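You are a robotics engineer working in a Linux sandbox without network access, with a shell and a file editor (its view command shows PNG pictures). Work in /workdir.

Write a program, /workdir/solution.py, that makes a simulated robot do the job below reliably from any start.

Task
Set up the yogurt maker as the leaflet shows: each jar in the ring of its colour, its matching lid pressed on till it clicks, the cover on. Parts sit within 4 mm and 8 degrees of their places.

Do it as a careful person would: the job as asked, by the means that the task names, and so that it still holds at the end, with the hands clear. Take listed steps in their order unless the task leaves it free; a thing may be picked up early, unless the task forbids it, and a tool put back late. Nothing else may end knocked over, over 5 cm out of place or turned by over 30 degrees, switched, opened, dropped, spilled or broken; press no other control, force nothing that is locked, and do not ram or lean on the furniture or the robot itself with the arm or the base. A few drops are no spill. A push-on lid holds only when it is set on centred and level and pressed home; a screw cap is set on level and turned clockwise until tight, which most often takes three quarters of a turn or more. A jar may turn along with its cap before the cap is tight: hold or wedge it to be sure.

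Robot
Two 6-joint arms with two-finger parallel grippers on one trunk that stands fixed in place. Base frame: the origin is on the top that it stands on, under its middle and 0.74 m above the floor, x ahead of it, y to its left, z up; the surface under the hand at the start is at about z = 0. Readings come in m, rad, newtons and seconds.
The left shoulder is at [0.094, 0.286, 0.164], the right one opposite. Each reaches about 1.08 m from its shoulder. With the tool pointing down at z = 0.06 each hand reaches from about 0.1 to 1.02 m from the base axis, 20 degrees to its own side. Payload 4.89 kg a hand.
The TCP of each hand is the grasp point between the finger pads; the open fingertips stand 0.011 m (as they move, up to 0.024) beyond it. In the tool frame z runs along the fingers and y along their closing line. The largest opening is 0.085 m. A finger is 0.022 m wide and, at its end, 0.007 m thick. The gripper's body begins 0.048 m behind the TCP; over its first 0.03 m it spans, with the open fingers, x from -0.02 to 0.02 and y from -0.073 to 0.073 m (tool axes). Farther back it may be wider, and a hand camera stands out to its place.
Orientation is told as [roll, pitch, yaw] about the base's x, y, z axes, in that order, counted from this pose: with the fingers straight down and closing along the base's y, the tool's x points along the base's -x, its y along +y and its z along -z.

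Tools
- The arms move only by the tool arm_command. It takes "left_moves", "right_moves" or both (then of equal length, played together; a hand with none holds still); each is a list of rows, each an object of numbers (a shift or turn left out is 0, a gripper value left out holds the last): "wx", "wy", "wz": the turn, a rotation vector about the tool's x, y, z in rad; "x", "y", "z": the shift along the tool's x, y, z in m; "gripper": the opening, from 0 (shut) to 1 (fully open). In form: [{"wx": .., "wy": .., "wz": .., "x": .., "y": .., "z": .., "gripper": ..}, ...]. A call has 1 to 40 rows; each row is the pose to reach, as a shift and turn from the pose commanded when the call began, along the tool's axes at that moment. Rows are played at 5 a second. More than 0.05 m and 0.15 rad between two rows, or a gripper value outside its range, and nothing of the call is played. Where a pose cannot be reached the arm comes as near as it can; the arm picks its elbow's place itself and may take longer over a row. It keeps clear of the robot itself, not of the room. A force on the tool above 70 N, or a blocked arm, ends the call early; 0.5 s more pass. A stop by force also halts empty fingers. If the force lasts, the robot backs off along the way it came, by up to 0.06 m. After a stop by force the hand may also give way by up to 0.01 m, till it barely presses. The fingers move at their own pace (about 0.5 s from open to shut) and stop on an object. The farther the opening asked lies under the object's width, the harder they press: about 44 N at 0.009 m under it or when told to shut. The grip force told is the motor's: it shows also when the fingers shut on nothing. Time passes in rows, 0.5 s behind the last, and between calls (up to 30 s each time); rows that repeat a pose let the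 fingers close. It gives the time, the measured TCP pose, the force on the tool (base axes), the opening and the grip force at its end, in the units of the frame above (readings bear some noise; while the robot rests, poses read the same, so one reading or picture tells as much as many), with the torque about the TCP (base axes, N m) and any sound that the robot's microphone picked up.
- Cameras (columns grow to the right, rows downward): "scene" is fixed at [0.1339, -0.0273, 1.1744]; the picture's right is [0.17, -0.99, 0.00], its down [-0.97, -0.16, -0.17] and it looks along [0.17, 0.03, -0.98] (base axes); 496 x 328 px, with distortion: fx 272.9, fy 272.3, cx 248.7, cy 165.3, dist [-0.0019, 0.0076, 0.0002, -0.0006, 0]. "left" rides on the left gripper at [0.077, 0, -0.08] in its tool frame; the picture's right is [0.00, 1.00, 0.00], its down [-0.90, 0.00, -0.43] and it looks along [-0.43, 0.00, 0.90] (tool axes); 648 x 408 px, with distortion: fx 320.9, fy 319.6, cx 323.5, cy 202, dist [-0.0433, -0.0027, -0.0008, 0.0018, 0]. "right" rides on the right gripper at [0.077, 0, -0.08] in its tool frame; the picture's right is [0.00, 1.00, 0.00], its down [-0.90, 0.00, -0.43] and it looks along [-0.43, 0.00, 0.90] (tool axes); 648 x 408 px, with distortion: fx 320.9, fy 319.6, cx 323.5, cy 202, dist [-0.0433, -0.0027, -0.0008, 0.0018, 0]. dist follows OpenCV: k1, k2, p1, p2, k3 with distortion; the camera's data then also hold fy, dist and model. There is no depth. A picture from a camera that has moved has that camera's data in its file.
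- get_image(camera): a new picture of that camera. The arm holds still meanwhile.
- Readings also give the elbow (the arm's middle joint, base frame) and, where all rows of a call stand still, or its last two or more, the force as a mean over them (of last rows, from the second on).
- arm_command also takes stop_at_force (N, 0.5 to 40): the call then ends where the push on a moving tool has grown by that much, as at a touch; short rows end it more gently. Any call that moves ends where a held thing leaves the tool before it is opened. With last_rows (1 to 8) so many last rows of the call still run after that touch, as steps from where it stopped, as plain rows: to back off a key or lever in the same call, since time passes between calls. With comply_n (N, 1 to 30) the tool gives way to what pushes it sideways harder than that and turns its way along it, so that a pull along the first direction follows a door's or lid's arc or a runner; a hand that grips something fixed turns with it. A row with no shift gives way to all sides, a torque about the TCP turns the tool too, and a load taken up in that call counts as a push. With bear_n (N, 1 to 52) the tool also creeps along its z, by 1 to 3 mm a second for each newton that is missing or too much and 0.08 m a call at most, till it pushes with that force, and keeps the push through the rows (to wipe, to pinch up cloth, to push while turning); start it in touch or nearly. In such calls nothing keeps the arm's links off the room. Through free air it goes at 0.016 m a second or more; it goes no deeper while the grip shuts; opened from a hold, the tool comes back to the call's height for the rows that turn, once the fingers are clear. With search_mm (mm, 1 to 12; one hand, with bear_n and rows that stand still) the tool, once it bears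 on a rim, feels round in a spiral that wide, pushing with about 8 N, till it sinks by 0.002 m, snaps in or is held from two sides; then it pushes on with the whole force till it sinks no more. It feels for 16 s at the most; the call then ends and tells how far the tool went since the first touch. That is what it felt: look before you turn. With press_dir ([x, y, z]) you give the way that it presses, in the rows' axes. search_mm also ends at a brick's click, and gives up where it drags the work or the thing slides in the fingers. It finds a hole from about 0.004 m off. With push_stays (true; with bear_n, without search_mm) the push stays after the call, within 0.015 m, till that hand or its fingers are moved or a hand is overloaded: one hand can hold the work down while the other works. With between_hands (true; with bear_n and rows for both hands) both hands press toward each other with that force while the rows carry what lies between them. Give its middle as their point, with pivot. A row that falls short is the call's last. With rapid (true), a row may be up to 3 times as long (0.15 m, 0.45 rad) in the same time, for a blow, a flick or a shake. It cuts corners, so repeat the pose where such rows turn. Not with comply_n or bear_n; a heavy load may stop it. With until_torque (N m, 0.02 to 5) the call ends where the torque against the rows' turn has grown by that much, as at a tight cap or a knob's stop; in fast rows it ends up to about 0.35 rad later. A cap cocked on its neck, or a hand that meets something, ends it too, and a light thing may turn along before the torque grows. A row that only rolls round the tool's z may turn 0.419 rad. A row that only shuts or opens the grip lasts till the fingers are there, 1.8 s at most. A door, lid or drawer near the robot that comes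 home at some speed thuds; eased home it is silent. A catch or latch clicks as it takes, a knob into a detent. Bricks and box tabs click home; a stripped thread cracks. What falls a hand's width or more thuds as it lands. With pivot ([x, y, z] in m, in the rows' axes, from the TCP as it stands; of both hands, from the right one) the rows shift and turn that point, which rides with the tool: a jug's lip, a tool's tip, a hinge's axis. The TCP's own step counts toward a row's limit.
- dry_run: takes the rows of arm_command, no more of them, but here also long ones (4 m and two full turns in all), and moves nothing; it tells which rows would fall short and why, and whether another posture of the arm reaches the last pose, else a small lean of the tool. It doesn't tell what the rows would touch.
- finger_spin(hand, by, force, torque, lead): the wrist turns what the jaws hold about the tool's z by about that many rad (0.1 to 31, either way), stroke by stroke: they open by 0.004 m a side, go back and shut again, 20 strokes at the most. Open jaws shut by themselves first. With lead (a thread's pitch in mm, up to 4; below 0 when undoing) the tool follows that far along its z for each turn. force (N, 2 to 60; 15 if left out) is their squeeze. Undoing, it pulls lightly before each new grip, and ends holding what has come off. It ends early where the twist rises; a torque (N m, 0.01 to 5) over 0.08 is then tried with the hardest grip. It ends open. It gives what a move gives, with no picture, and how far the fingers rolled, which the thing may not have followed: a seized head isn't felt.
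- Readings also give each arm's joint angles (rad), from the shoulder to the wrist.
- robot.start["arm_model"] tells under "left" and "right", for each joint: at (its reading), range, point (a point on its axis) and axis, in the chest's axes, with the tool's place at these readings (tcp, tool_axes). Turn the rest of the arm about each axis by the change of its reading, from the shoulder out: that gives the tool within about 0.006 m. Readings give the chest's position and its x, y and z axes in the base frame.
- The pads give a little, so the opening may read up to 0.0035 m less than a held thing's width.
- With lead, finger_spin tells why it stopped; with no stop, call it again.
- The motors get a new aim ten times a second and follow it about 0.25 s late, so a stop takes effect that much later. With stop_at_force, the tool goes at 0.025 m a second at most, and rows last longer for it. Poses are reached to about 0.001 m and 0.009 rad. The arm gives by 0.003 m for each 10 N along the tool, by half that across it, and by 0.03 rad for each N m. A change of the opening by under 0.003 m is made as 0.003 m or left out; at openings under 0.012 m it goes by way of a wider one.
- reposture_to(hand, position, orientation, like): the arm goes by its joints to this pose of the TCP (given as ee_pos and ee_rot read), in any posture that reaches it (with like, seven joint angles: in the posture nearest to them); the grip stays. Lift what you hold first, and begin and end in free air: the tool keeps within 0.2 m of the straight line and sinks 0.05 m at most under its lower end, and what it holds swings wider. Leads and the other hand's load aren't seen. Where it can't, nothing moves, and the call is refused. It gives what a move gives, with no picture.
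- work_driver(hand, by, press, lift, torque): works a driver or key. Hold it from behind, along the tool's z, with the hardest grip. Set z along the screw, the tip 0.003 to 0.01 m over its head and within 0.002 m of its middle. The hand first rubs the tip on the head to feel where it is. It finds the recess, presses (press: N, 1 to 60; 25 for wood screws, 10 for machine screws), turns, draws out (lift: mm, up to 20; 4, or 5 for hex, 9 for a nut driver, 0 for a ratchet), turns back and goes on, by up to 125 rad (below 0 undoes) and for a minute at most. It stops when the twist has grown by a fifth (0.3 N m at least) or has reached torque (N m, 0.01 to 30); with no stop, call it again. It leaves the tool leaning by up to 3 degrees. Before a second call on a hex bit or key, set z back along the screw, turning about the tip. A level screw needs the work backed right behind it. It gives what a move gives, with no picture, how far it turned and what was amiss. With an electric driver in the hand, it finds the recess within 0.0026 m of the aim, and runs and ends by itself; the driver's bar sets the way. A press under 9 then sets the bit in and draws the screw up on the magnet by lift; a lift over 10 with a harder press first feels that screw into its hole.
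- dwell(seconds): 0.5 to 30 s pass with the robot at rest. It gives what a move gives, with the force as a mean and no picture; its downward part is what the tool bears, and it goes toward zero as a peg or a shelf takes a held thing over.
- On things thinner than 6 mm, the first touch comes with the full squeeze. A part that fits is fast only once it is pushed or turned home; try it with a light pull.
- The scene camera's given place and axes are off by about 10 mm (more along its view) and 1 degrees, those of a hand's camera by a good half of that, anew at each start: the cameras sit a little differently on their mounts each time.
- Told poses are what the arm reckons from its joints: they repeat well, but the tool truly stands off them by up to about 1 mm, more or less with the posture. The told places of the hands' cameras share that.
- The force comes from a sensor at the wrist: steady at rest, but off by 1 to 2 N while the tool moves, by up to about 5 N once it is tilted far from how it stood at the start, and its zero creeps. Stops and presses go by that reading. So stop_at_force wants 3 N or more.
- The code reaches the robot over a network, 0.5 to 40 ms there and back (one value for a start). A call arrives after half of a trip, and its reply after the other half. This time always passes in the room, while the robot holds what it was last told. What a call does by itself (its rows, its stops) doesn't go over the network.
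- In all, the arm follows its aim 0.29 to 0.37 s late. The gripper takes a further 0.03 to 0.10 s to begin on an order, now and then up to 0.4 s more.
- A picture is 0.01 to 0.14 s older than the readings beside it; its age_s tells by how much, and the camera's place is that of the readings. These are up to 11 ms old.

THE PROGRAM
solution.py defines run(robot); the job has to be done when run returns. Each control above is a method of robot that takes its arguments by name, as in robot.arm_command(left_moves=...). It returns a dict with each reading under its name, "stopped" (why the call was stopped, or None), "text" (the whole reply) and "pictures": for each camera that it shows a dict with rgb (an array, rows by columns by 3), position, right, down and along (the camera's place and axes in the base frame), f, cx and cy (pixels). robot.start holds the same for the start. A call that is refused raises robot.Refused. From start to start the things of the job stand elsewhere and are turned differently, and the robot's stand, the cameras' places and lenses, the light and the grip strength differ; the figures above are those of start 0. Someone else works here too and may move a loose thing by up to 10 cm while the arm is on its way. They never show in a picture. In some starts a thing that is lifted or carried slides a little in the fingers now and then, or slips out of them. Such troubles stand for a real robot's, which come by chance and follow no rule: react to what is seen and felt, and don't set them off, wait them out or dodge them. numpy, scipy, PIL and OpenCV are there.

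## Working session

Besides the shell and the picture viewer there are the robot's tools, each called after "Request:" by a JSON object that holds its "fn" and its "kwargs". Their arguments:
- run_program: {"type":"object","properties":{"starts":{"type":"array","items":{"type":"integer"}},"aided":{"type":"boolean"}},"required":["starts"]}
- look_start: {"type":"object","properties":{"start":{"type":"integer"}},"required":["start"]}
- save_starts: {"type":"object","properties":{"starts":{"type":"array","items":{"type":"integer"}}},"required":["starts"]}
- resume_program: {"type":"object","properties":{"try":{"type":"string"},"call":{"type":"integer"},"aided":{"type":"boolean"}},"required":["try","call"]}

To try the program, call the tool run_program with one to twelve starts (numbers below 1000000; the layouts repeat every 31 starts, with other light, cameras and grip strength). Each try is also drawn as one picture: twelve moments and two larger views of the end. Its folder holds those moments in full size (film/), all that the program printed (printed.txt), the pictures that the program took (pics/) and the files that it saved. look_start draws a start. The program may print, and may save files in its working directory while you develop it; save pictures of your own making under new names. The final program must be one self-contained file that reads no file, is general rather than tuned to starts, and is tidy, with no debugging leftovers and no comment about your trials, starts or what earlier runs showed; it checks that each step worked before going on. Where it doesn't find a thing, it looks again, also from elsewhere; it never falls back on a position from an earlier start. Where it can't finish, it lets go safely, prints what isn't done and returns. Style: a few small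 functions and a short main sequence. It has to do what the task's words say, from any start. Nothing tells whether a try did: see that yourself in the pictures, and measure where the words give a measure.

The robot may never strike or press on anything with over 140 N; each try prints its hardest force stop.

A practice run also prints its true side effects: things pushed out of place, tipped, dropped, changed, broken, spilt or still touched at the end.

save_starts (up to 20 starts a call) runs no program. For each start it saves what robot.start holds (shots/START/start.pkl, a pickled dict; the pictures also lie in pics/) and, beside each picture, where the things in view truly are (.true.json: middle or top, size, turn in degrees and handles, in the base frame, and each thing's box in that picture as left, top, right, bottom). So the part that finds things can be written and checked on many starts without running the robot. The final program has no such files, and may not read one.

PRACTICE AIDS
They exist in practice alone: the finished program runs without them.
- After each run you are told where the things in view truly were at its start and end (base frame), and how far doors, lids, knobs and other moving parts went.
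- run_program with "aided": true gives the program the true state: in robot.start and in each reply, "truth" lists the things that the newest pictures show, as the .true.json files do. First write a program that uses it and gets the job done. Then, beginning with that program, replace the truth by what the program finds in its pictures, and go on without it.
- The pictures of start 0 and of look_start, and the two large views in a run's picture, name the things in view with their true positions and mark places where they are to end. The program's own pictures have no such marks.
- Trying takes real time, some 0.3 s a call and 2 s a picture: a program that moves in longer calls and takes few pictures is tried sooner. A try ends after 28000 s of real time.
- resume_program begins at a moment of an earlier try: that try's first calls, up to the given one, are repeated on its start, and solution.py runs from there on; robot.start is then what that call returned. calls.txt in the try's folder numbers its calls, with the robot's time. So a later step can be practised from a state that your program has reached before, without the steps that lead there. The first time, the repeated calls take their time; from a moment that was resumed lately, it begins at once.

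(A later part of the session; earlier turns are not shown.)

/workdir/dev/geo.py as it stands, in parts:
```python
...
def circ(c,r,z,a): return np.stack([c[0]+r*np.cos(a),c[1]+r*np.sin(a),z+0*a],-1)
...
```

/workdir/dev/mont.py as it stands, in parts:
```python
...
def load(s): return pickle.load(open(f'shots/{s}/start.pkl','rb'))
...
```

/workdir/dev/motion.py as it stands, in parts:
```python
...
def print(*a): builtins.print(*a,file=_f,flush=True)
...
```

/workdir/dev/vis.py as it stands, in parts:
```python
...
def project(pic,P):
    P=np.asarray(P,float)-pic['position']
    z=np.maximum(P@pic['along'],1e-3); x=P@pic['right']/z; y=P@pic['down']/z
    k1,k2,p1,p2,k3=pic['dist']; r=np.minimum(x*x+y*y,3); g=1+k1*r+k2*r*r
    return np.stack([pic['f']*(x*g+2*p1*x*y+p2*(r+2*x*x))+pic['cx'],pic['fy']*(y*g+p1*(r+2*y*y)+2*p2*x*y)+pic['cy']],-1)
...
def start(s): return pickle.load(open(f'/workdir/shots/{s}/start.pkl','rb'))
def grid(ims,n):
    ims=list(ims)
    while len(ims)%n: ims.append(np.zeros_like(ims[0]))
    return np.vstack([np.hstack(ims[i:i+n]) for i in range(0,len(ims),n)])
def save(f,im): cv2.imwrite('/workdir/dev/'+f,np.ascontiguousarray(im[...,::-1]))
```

```bash
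cd /workdir/dev; cat > m1.py <<'E'
from vis import *
import sys
D=pickle.load(open(f'/workdir/runs/{sys.argv[1]}/log.pkl','rb'))
L=D['log']
print([(i,l['tag'],(l['name'] or '')[:6]) for i,l in enumerate(L)])
idx=[int(x) for x in sys.argv[2].split(',')]
save('a.png',grid([L[i]['pic']['rgb'] for i in idx],3))
print(L[0]['pic'].keys())
E
python3 m1.py 008_start3 0,1,2,7,8,9,3,4,5; python3 -c "
import pickle
D=pickle.load(open('/workdir/runs/008_start3/log.pkl','rb'))
for t in D['log'][1]['truth']: print(t)
"
```

```text
[(0, 'survey', ''), (1, 'survey', ''), (2, 'survey', ''), (3, 'calib', ''), (4, 'calib', ''), (5, 'calib', ''), (6, 'calib', ''), (7, 'survey', ''), (8, 'survey', ''), (9, 'survey', ''), (10, 'calib', ''), (11, 'calib', ''), (12, 'calib', ''), (13, 'hover', 'jar ca'), (14, 'held table', 'jar ca'), (15, 'over', 'jar ca'), (16, 'done', 'jar ca'), (17, 'hover', 'strawb'), (18, 'held table', 'strawb'), (19, 'over', 'strawb'), (20, 'done', 'strawb'), (21, 'hover', 'bluebe'), (22, 'held table', 'bluebe'), (23, 'over', 'bluebe'), (24, 'done', 'bluebe'), (25, 'hover', 'lemon '), (26, 'held table', 'lemon '), (27, 'over', 'lemon '), (28, 'done', 'lemon '), (29, 'hover', 'kiwi y'), (30, 'held table', 'kiwi y'), (31, 'over', 'kiwi y'), (32, 'done', 'kiwi y'), (33, 'hover', 'peach '), (34, 'held table', 'peach '), (35, 'over', 'peach '), (36, 'done', 'peach '), (37, 'hover', 'green '), (38, 'held table', 'green '), (39, 'over', 'green '), (40, 'done', 'green '), (41, 'hover', 'orange'), (42, 'held table', 'orange'), (43, 'over', 'orange'), (44, 'done', 'orange'), (45, 'hover', 'purple'), (46, 'held table', 'purple'), (47, 'over', 'purple'), (48, 'done', 'purple'), (49, 'hover', 'yellow'), (50, 'held table', 'yellow'), (51, 'over', 'yellow'), (52, 'done', 'yellow'), (53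, 'hover', 'red ja'), (54, 'held table', 'red ja'), (55, 'over', 'red ja'), (56, 'done', 'red ja'), (57, 'hover', 'dome c'), (58, 'held table', 'dome c'), (59, 'over', 'dome c'), (60, 'done', 'dome c')]
dict_keys(['position', 'right', 'down', 'along', 'f', 'cx', 'cy', 'fy', 'dist', 'model', 'age_s', 'rgb'])
{'name': 'yogurt maker base', 'centre': [0.276, 0.0, 0.029], 'size': [0.216, 0.216, 0.058], 'yaw': -90.0, 'tilt': 0, 'foot_top_z': [0.0, 0.058]}
{'name': 'jar carrier', 'centre': [0.382, 0.295, 0.039], 'size': [0.182, 0.176, 0.078], 'yaw': -78.0, 'tilt': 0, 'foot_top_z': [0.0, 0.078]}
{'name': 'strawberry yogurt jar', 'centre': [0.51, -0.014, 0.033], 'size': [0.052, 0.052, 0.066], 'yaw': -80.0, 'tilt': 0, 'foot_top_z': [0.0, 0.066]}
{'name': 'blueberry yogurt jar', 'centre': [0.303, 0.498, 0.033], 'size': [0.052, 0.052, 0.066], 'yaw': -157.0, 'tilt': 0, 'foot_top_z': [0.0, 0.066]}
{'name': 'lemon yogurt jar', 'centre': [0.208, 0.239, 0.033], 'size': [0.052, 0.052, 0.066], 'yaw': -100.0, 'tilt': 0, 'foot_top_z': [0.0, 0.066]}
{'name': 'kiwi yogurt jar', 'centre': [0.101, 0.199, 0.033], 'size': [0.052, 0.052, 0.066], 'yaw': 29.0, 'tilt': 0, 'foot_top_z': [0.0, 0.066]}
{'name': 'peach yogurt jar', 'centre': [0.178, 0.325, 0.033], 'size': [0.052, 0.052, 0.066], 'yaw': 146.0, 'tilt': 0, 'foot_top_z': [0.0, 0.066]}
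{'name': 'dome cover', 'centre': [0.397, -0.308, 0.043], 'size': [0.205, 0.205, 0.085], 'yaw': -129.0, 'tilt': 0, 'foot_top_z': [0.0, 0.085]}
{'name': 'red jar lid', 'centre': [0.428, -0.016, 0.007], 'size': [0.054, 0.054, 0.014], 'yaw': 91.0, 'tilt': 0, 'foot_top_z': [0.0, 0.014]}
{'name': 'purple jar lid', 'centre': [0.051, -0.107, 0.007], 'size': [0.054, 0.054, 0.014], 'yaw': -124.0, 'tilt': 0, 'foot_top_z': [0.0, 0.014]}
{'name': 'yellow jar lid', 'centre': [0.118, 0.029, 0.007], 'size': [0.054, 0.054, 0.014], 'yaw': -67.0, 'tilt': 0, 'foot_top_z': [0.0, 0.014]}
{'name': 'green jar lid', 'centre': [0.201, -0.37, 0.007], 'size': [0.054, 0.054, 0.014], 'yaw': 107.0, 'tilt': 0, 'foot_top_z': [0.0, 0.014]}
{'name': 'orange jar lid', 'centre': [0.181, -0.264, 0.007], 'size': [0.054, 0.054, 0.014], 'yaw': -95.0, 'tilt': 0, 'foot_top_z': [0.0, 0.014]}
```

View /workdir/dev/a.png

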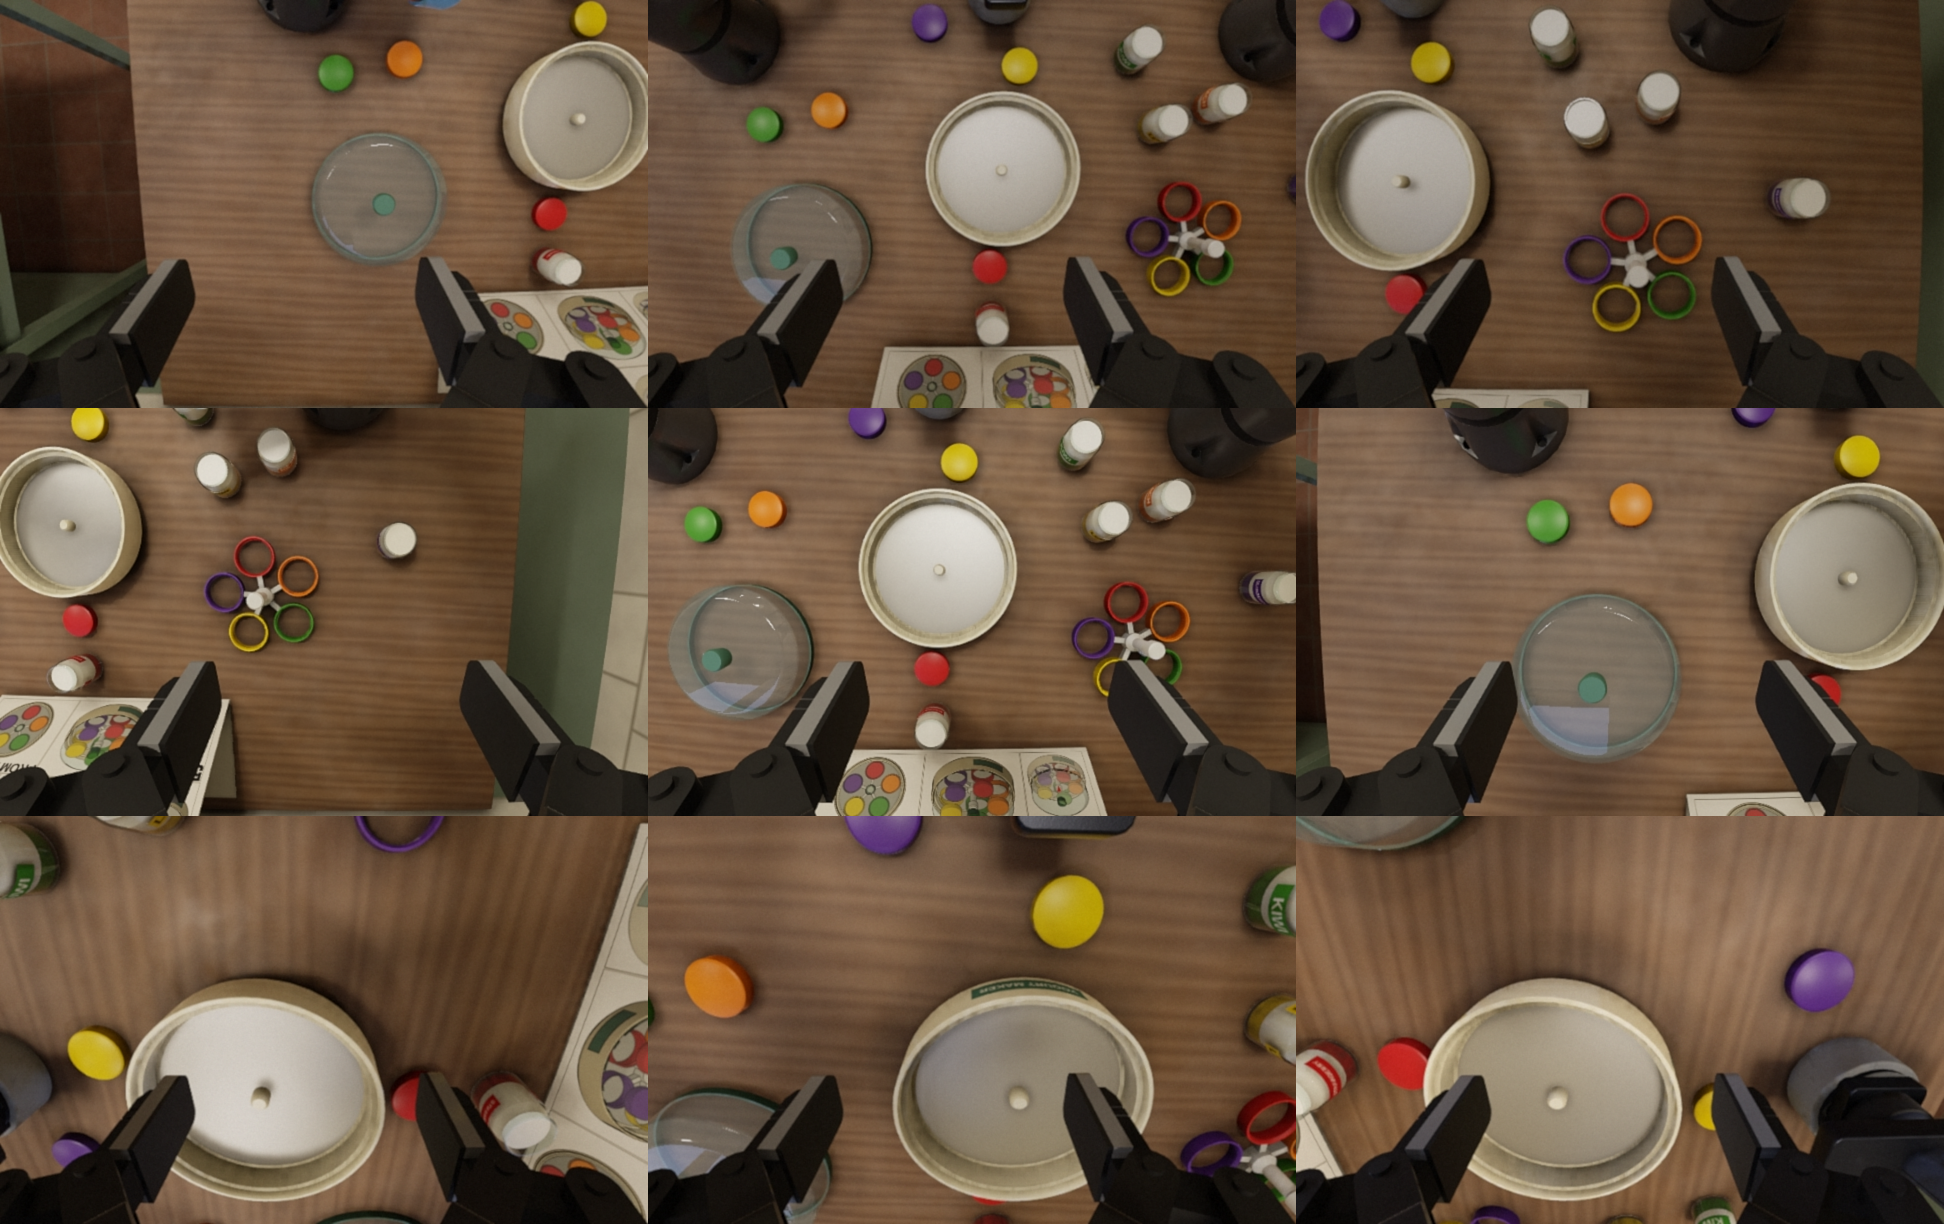

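```bash
cd /workdir/dev; python3 m1.py 008_start3 13,15,16,25,27,28,45,47,48,57,59,60 >/dev/null
```

```text
(no output)
```

View /workdir/dev/a.png

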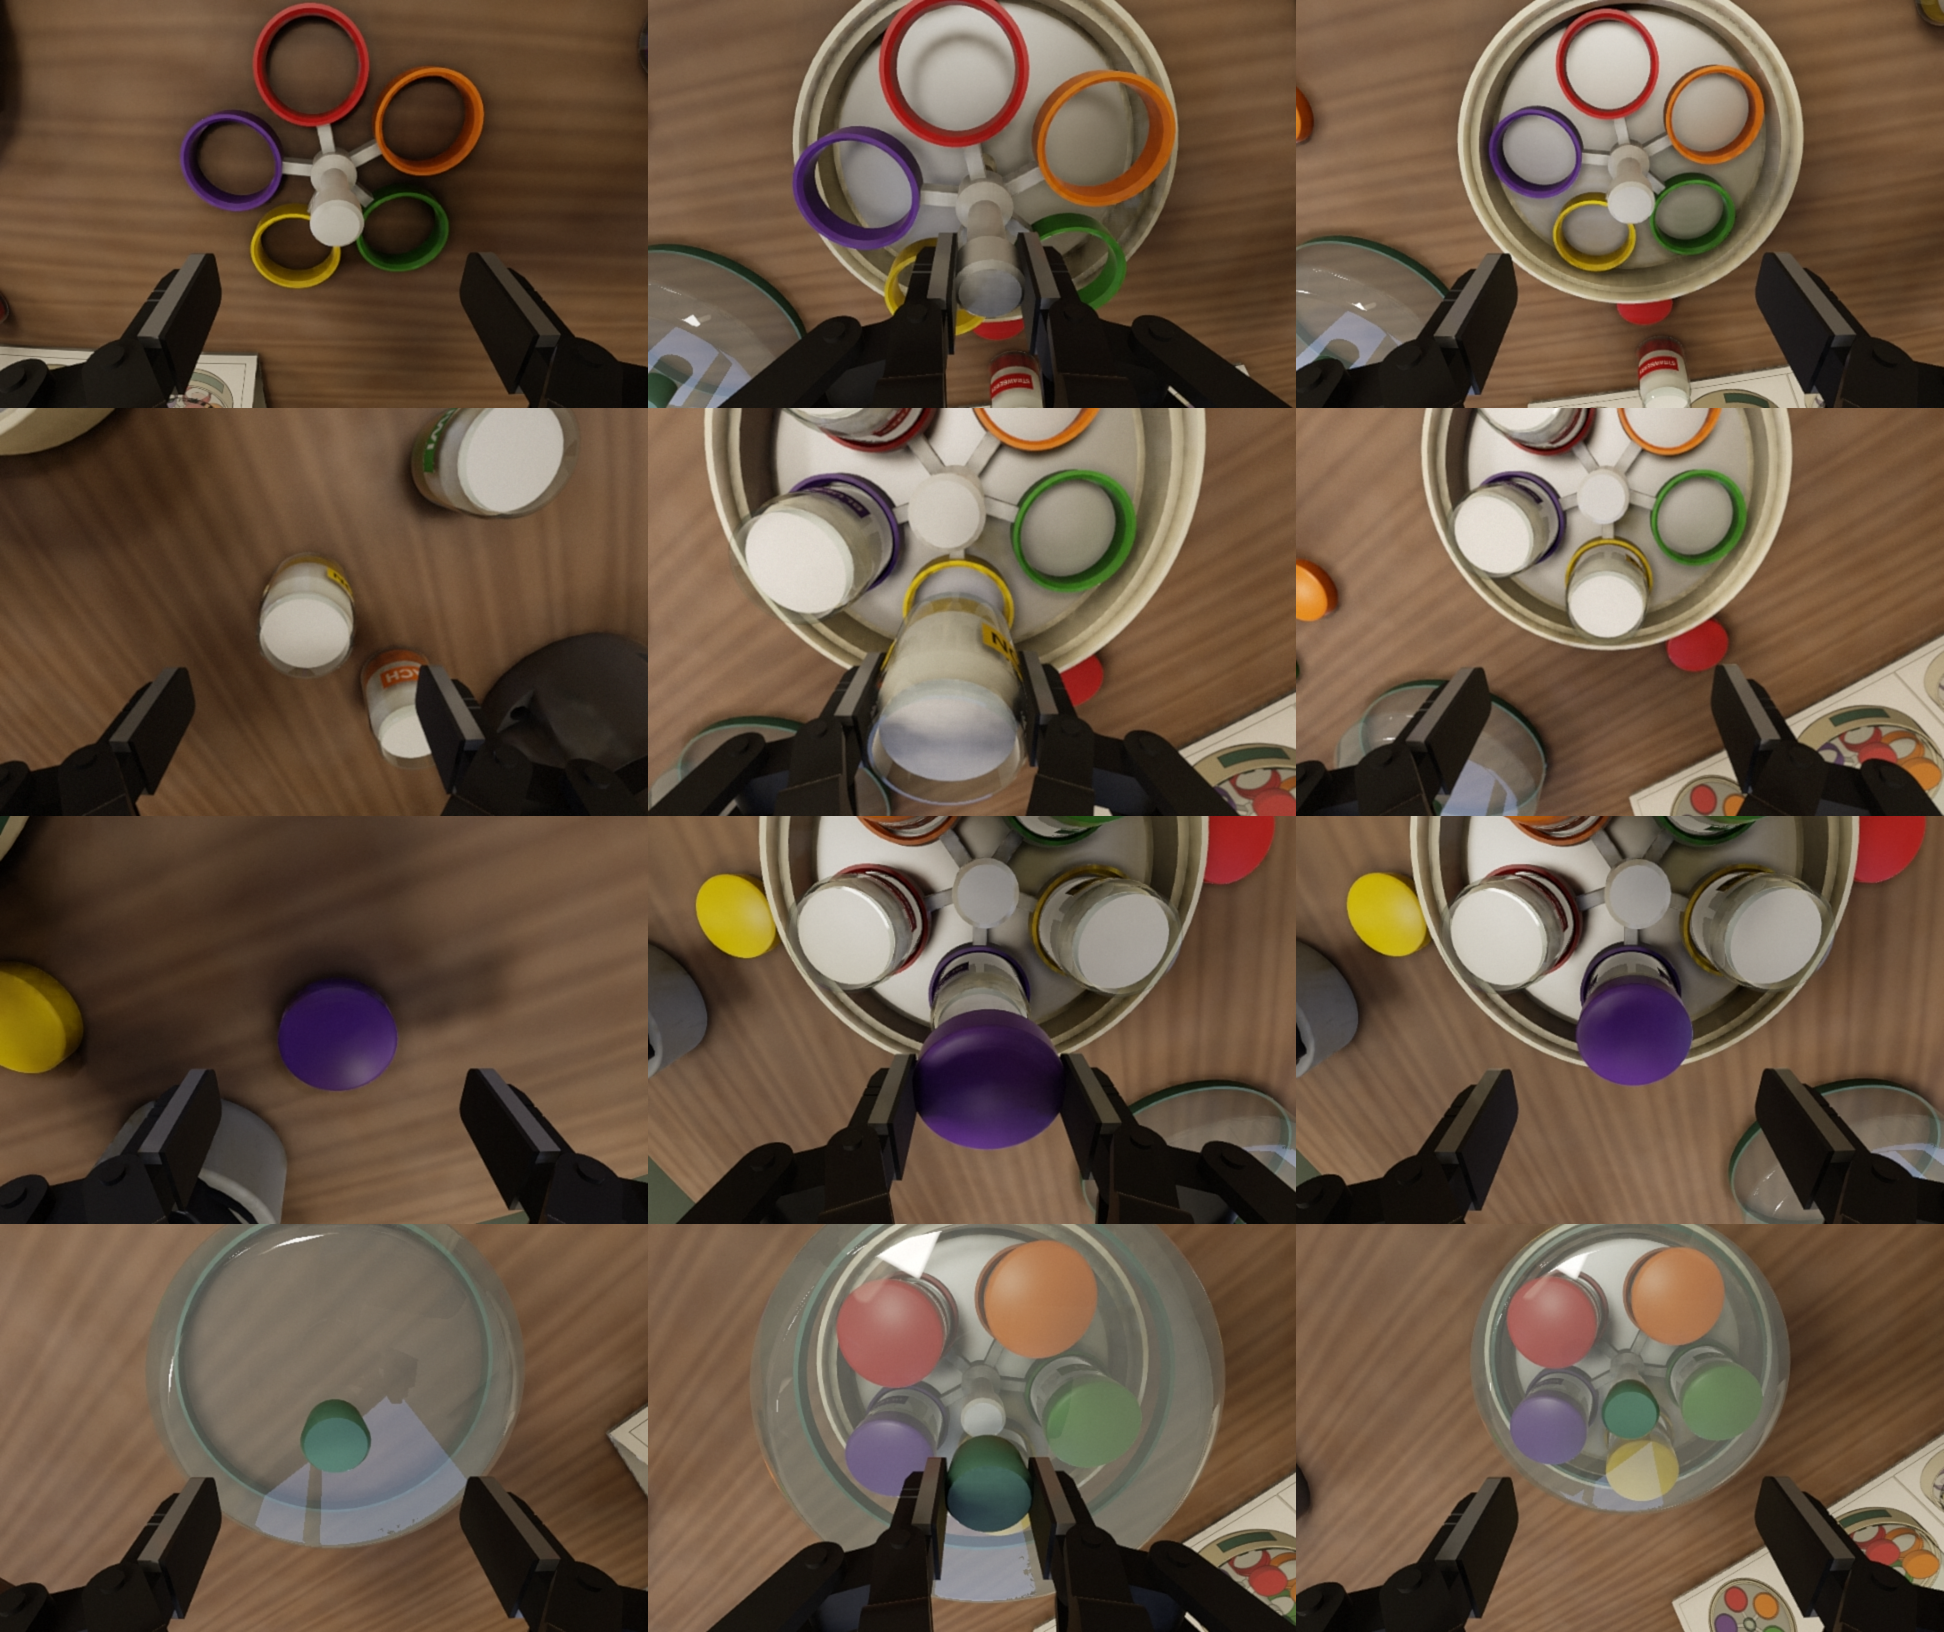

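```bash
cd /workdir/dev; cat > m2.py <<'E'
from vis import *
ims=[]
for s in range(31):
    S=start(s)
    ims.append(cv2.resize(S['pictures']['right']['rgb'],None,fx=0.5,fy=0.5,interpolation=cv2.INTER_AREA))
save('a.png',grid(ims,6))
E
python3 m2.py
```

```text
(no output)
```

View /workdir/dev/a.png

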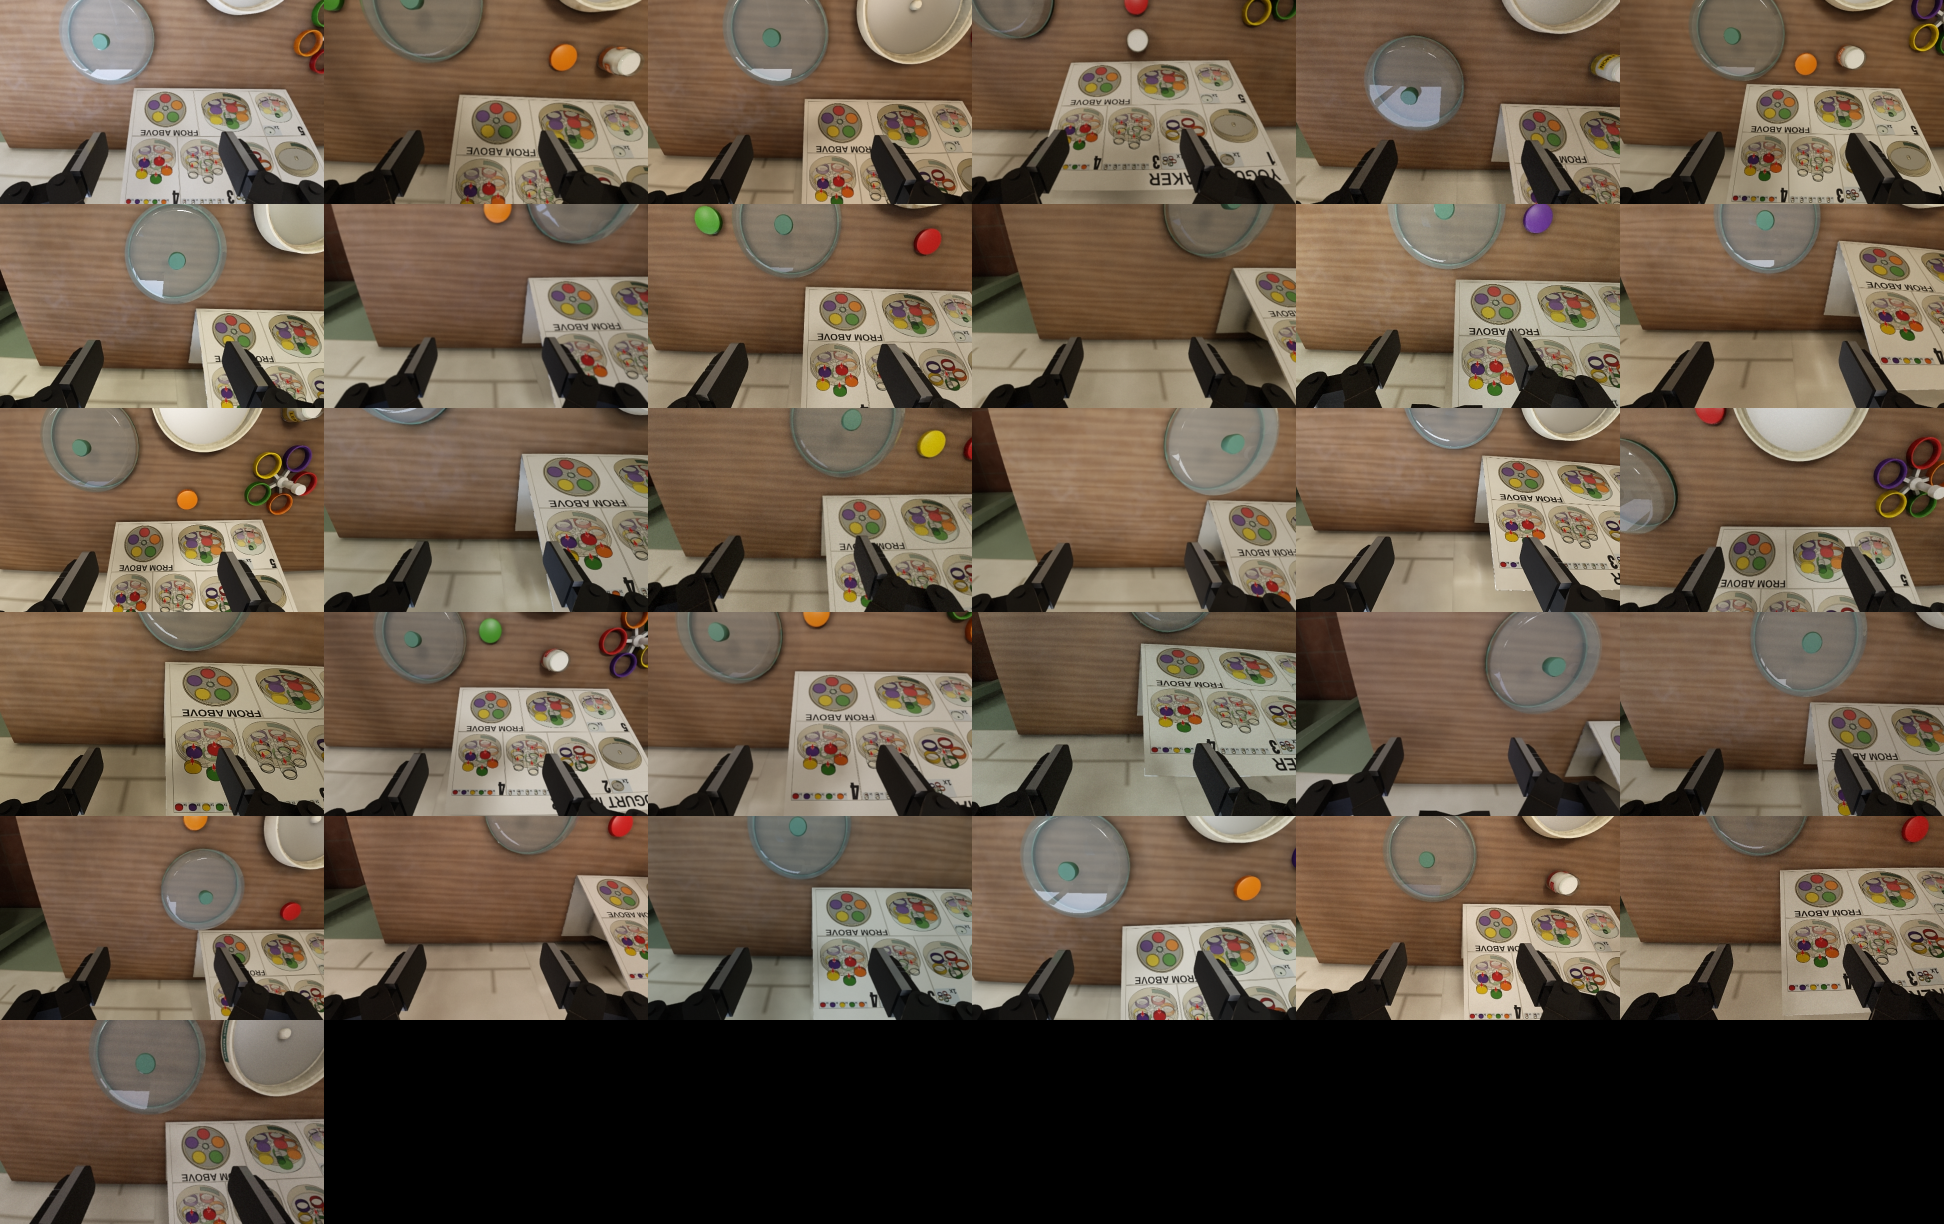

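```bash
cd /workdir/dev; cat > st1.py <<'E'
from geo import *
import glob,colorsys
np.set_printoptions(suppress=True,linewidth=200,precision=2)
out={}
for f in sorted(glob.glob('/workdir/runs/00[78]*/log.pkl')):
    D=pickle.load(open(f,'rb')); L=D['log'] if isinstance(D,dict) else D
    for arm in ('right','left'):
        meds=[]
        for l in L:
            if l['arm']!=arm: continue
            p=l['pic']
            X,Y=np.meshgrid(np.arange(0.1,0.52,0.004),np.arange(-0.55,0.55,0.004))
            P=np.stack([X,Y,0*X],-1).reshape(-1,3); uv=project(p,P).astype(int)
            ok=(uv>=0).all(1)&(uv[:,0]<648)&(uv[:,1]<250)&((P-p['position'])@p['along']>0.05)
            if ok.sum()>100: meds.append((l['tag'],np.median(p['rgb'][uv[ok,1],uv[ok,0]],0)))
        s=np.array([m for t,m in meds if t in('survey','calib')])
        print(f.split('/')[3],arm,'G',s[:,1].astype(int),'R/G',s[:,0]/s[:,1],'B/G',s[:,2]/s[:,1])
E
python3 st1.py
```

```text
007_start1 right G [106  93  95  98  94  92] R/G [1.26 1.31 1.31 1.29 1.29 1.32] B/G [0.74 0.72 0.72 0.72 0.72 0.72]
007_start1 left G [ 97  98 101  94  87 101] R/G [1.3  1.27 1.27 1.29 1.3  1.29] B/G [0.73 0.76 0.74 0.73 0.74 0.73]
007_start2 right G [107  78  90 106  88  88] R/G [1.32 1.41 1.37 1.24 1.32 1.41] B/G [0.73 0.69 0.72 0.75 0.72 0.69]
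007_start2 left G [ 76  99  86  71  79  89 105] R/G [1.37 1.31 1.34 1.37 1.38 1.31 1.21] B/G [0.7  0.76 0.74 0.72 0.72 0.74 0.79]
007_start22 right G [ 99  89 109 103 103 108] R/G [1.25 1.28 1.27 1.28 1.26 1.28] B/G [0.82 0.78 0.81 0.8  0.81 0.78]
007_start22 left G [ 91 106  98  99  97 109] R/G [1.3  1.25 1.27 1.28 1.28 1.28] B/G [0.74 0.81 0.78 0.76 0.75 0.77]
007_start8 right G [ 99 105 109 113 103  84] R/G [1.26 1.29 1.28 1.27 1.25 1.33] B/G [0.76 0.74 0.76 0.77 0.74 0.7 ]
007_start8 left G [110 112 105  89  93 106  98] R/G [1.25 1.25 1.25 1.31 1.26 1.25 1.22] B/G [0.75 0.78 0.76 0.74 0.7  0.74 0.76]
008_start0 right G [125 128 115 116 122 120 128] R/G [1.18 1.2  1.23 1.23 1.25 1.23 1.22] B/G [0.86 0.86 0.83 0.83 0.85 0.84 0.83]
008_start0 left G [108 121 129 117 113 121 114] R/G [1.25 1.23 1.19 1.2  1.26 1.26 1.23] B/G [0.75 0.77 0.8  0.8  0.75 0.75 0.79]
008_start11 right G [ 96  85  79  89  85  99 107] R/G [1.32 1.35 1.38 1.36 1.34 1.32 1.3 ] B/G [0.71 0.68 0.65 0.66 0.68 0.7  0.73]
008_start11 left G [ 72  81 100 104  81  88  98] R/G [1.43 1.38 1.33 1.25 1.37 1.35 1.32] B/G [0.62 0.65 0.71 0.72 0.68 0.67 0.68]
008_start20 right G [ 99 105 102  83  98 103  92] R/G [1.27 1.29 1.28 1.3  1.32 1.34 1.3 ] B/G [0.78 0.78 0.77 0.72 0.74 0.72 0.74]
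008_start20 left G [ 94 104 102  98  94  94  96] R/G [1.29 1.28 1.25 1.28 1.3  1.31 1.29] B/G [0.74 0.77 0.78 0.76 0.71 0.73 0.77]
008_start29 right G [82 84 78 85 82 79 78] R/G [1.37 1.37 1.38 1.38 1.4  1.37 1.36] B/G [0.68 0.69 0.68 0.71 0.66 0.68 0.72]
008_start29 left G [66 75 84 70 77 89] R/G [1.42 1.39 1.36 1.4  1.42 1.34] B/G [0.65 0.68 0.7  0.69 0.66 0.7 ]
008_start3 right G [96 84 73 83 82 96 85] R/G [1.26 1.3  1.33 1.34 1.35 1.33 1.34] B/G [0.76 0.75 0.71 0.7  0.7  0.73 0.72]
008_start3 left G [ 89  97 101  86  97  93] R/G [1.34 1.28 1.25 1.34 1.32 1.3 ] B/G [0.7  0.74 0.77 0.67 0.72 0.74]
008_start6 right G [115 100 108  92 105 117 104] R/G [1.24 1.28 1.28 1.28 1.29 1.24 1.25] B/G [0.78 0.76 0.73 0.74 0.76 0.78 0.78]
008_start6 left G [ 86  86  95  93  83  82 101] R/G [1.31 1.31 1.27 1.23 1.29 1.33 1.24] B/G [0.73 0.74 0.78 0.8  0.73 0.74 0.78]
```

```bash
cd /workdir/dev; cat > st2.py <<'E'
from geo import *
import glob,collections
np.set_printoptions(suppress=True,linewidth=200,precision=2)
S=collections.defaultdict(list)
def samp(p,P,g):
    uv=project(p,P).round().astype(int)
    ok=(uv>=0).all(1)&(uv[:,0]<648)&(uv[:,1]<250)&((P-p['position'])@p['along']>0.05)
    return p['rgb'][uv[ok,1],uv[ok,0]]*g
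for f in sorted(glob.glob('/workdir/runs/00[78]*/log.pkl')):
    D=pickle.load(open(f,'rb')); L=D['log'] if isinstance(D,dict) else D
    for arm in ('right','left'):
        X,Y=np.meshgrid(np.arange(0.1,0.52,0.004),np.arange(-0.55,0.55,0.004)); P=np.stack([X,Y,0*X],-1).reshape(-1,3)
        g=np.array([130,100,74])/np.median(np.vstack([samp(l['pic'],P,1.) for l in L if l['arm']==arm and l['tag']=='survey']),0)
        for l in L:
            if l['arm']!=arm: continue
            im=np.clip(l['pic']['rgb']*g,0,None).astype(np.float32)
            S['all'].append(im[::3,::3].reshape(-1,3)[np.random.rand(136*216)<0.2])
            for t in l['truth']:
                n=t['name']; c=np.array(t['centre']); top=t['foot_top_z'][1]
                if l['tag'] not in('survey','hover','calib'): continue
                if t['foot_top_z'][0]>0.003: continue
                a=np.linspace(0,6.28,12)
                if 'lid' in n: v=samp(l['pic'],circ(c,0.01,top,a),g)
                elif 'cover' in n: v=samp(l['pic'],circ(c,0.003,top,a),g)
                elif 'yogurt jar' in n: v=samp(l['pic'],circ(c,0.006,0.058,a),g); n='jar'
                else: continue
                if len(v)==12: S[n].append(np.median(v,0))
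for n,v in S.items():
    if n=='all': continue
    v=np.array(v,np.float32); h=cv2.cvtColor(v[None]/255,cv2.COLOR_RGB2HSV)[0]; h[:,0]=(h[:,0]+30)%360-30
    print(n,len(v),np.median(v,0),'H',np.percentile(h[:,0],[5,20,50,80,95]),'S',np.percentile(h[:,1],[5,20,50,80,95]),'V',np.percentile(h[:,2],[5,50,95]))
v=np.vstack(S['all']); v=v[v.max(1)>45]
h=cv2.cvtColor(v[None]/255,cv2.COLOR_RGB2HSV)[0]
H,_,_=np.histogram2d(h[:,1],(h[:,0]+30)%360,[50,180],[[0,1],[0,360]])
im=cv2.applyColorMap((np.log1p(H)/np.log1p(H.max())*255).astype(np.uint8),cv2.COLORMAP_TURBO)
im=cv2.resize(im,(1440,500),interpolation=cv2.INTER_NEAREST)
for d in range(0,360,15): cv2.putText(im,str(d-30),(d*4,12),0,0.4,(255,255,255)); cv2.line(im,(d*4,0),(d*4,500),(90,90,90))
for s in range(10): cv2.line(im,(0,s*50),(1440,s*50),(90,90,90))
cv2.imwrite('a.png',im)
E
python3 st2.py
```

```text
dome cover 10 [106.67 141.61 132.02] H [140.87 143.51 150.87 186.94 192.99] S [0.16 0.25 0.27 0.28 0.28] V [0.46 0.57 0.77]
yellow jar lid 61 [215.31 194.17  35.02] H [50.65 51.17 52.31 55.67 57.18] S [0.73 0.78 0.84 0.88 0.95] V [0.75 0.84 0.98]
green jar lid 36 [ 99.58 161.76  73.42] H [ 96.15  97.26 100.39 103.57 109.25] S [0.45 0.51 0.56 0.63 0.66] V [0.56 0.63 0.75]
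jar 261 [220.28 212.84 199.  ] H [ 32.7   35.37  40.09  74.47 220.77] S [0.02 0.06 0.1  0.14 0.18] V [0.7  0.86 0.99]
red jar lid 49 [196.55  60.87  57.18] H [-2.57 -0.23  1.86  2.58  3.28] S [0.53 0.66 0.72 0.77 0.84] V [0.66 0.77 0.85]
purple jar lid 40 [114.57  72.89 142.68] H [263.36 267.75 275.59 278.62 281.88] S [0.41 0.45 0.52 0.58 0.68] V [0.45 0.56 0.75]
orange jar lid 61 [215.98 142.68  46.37] H [28.9  30.92 32.63 35.   35.97] S [0.67 0.74 0.79 0.86 0.93] V [0.74 0.85 0.98]
```

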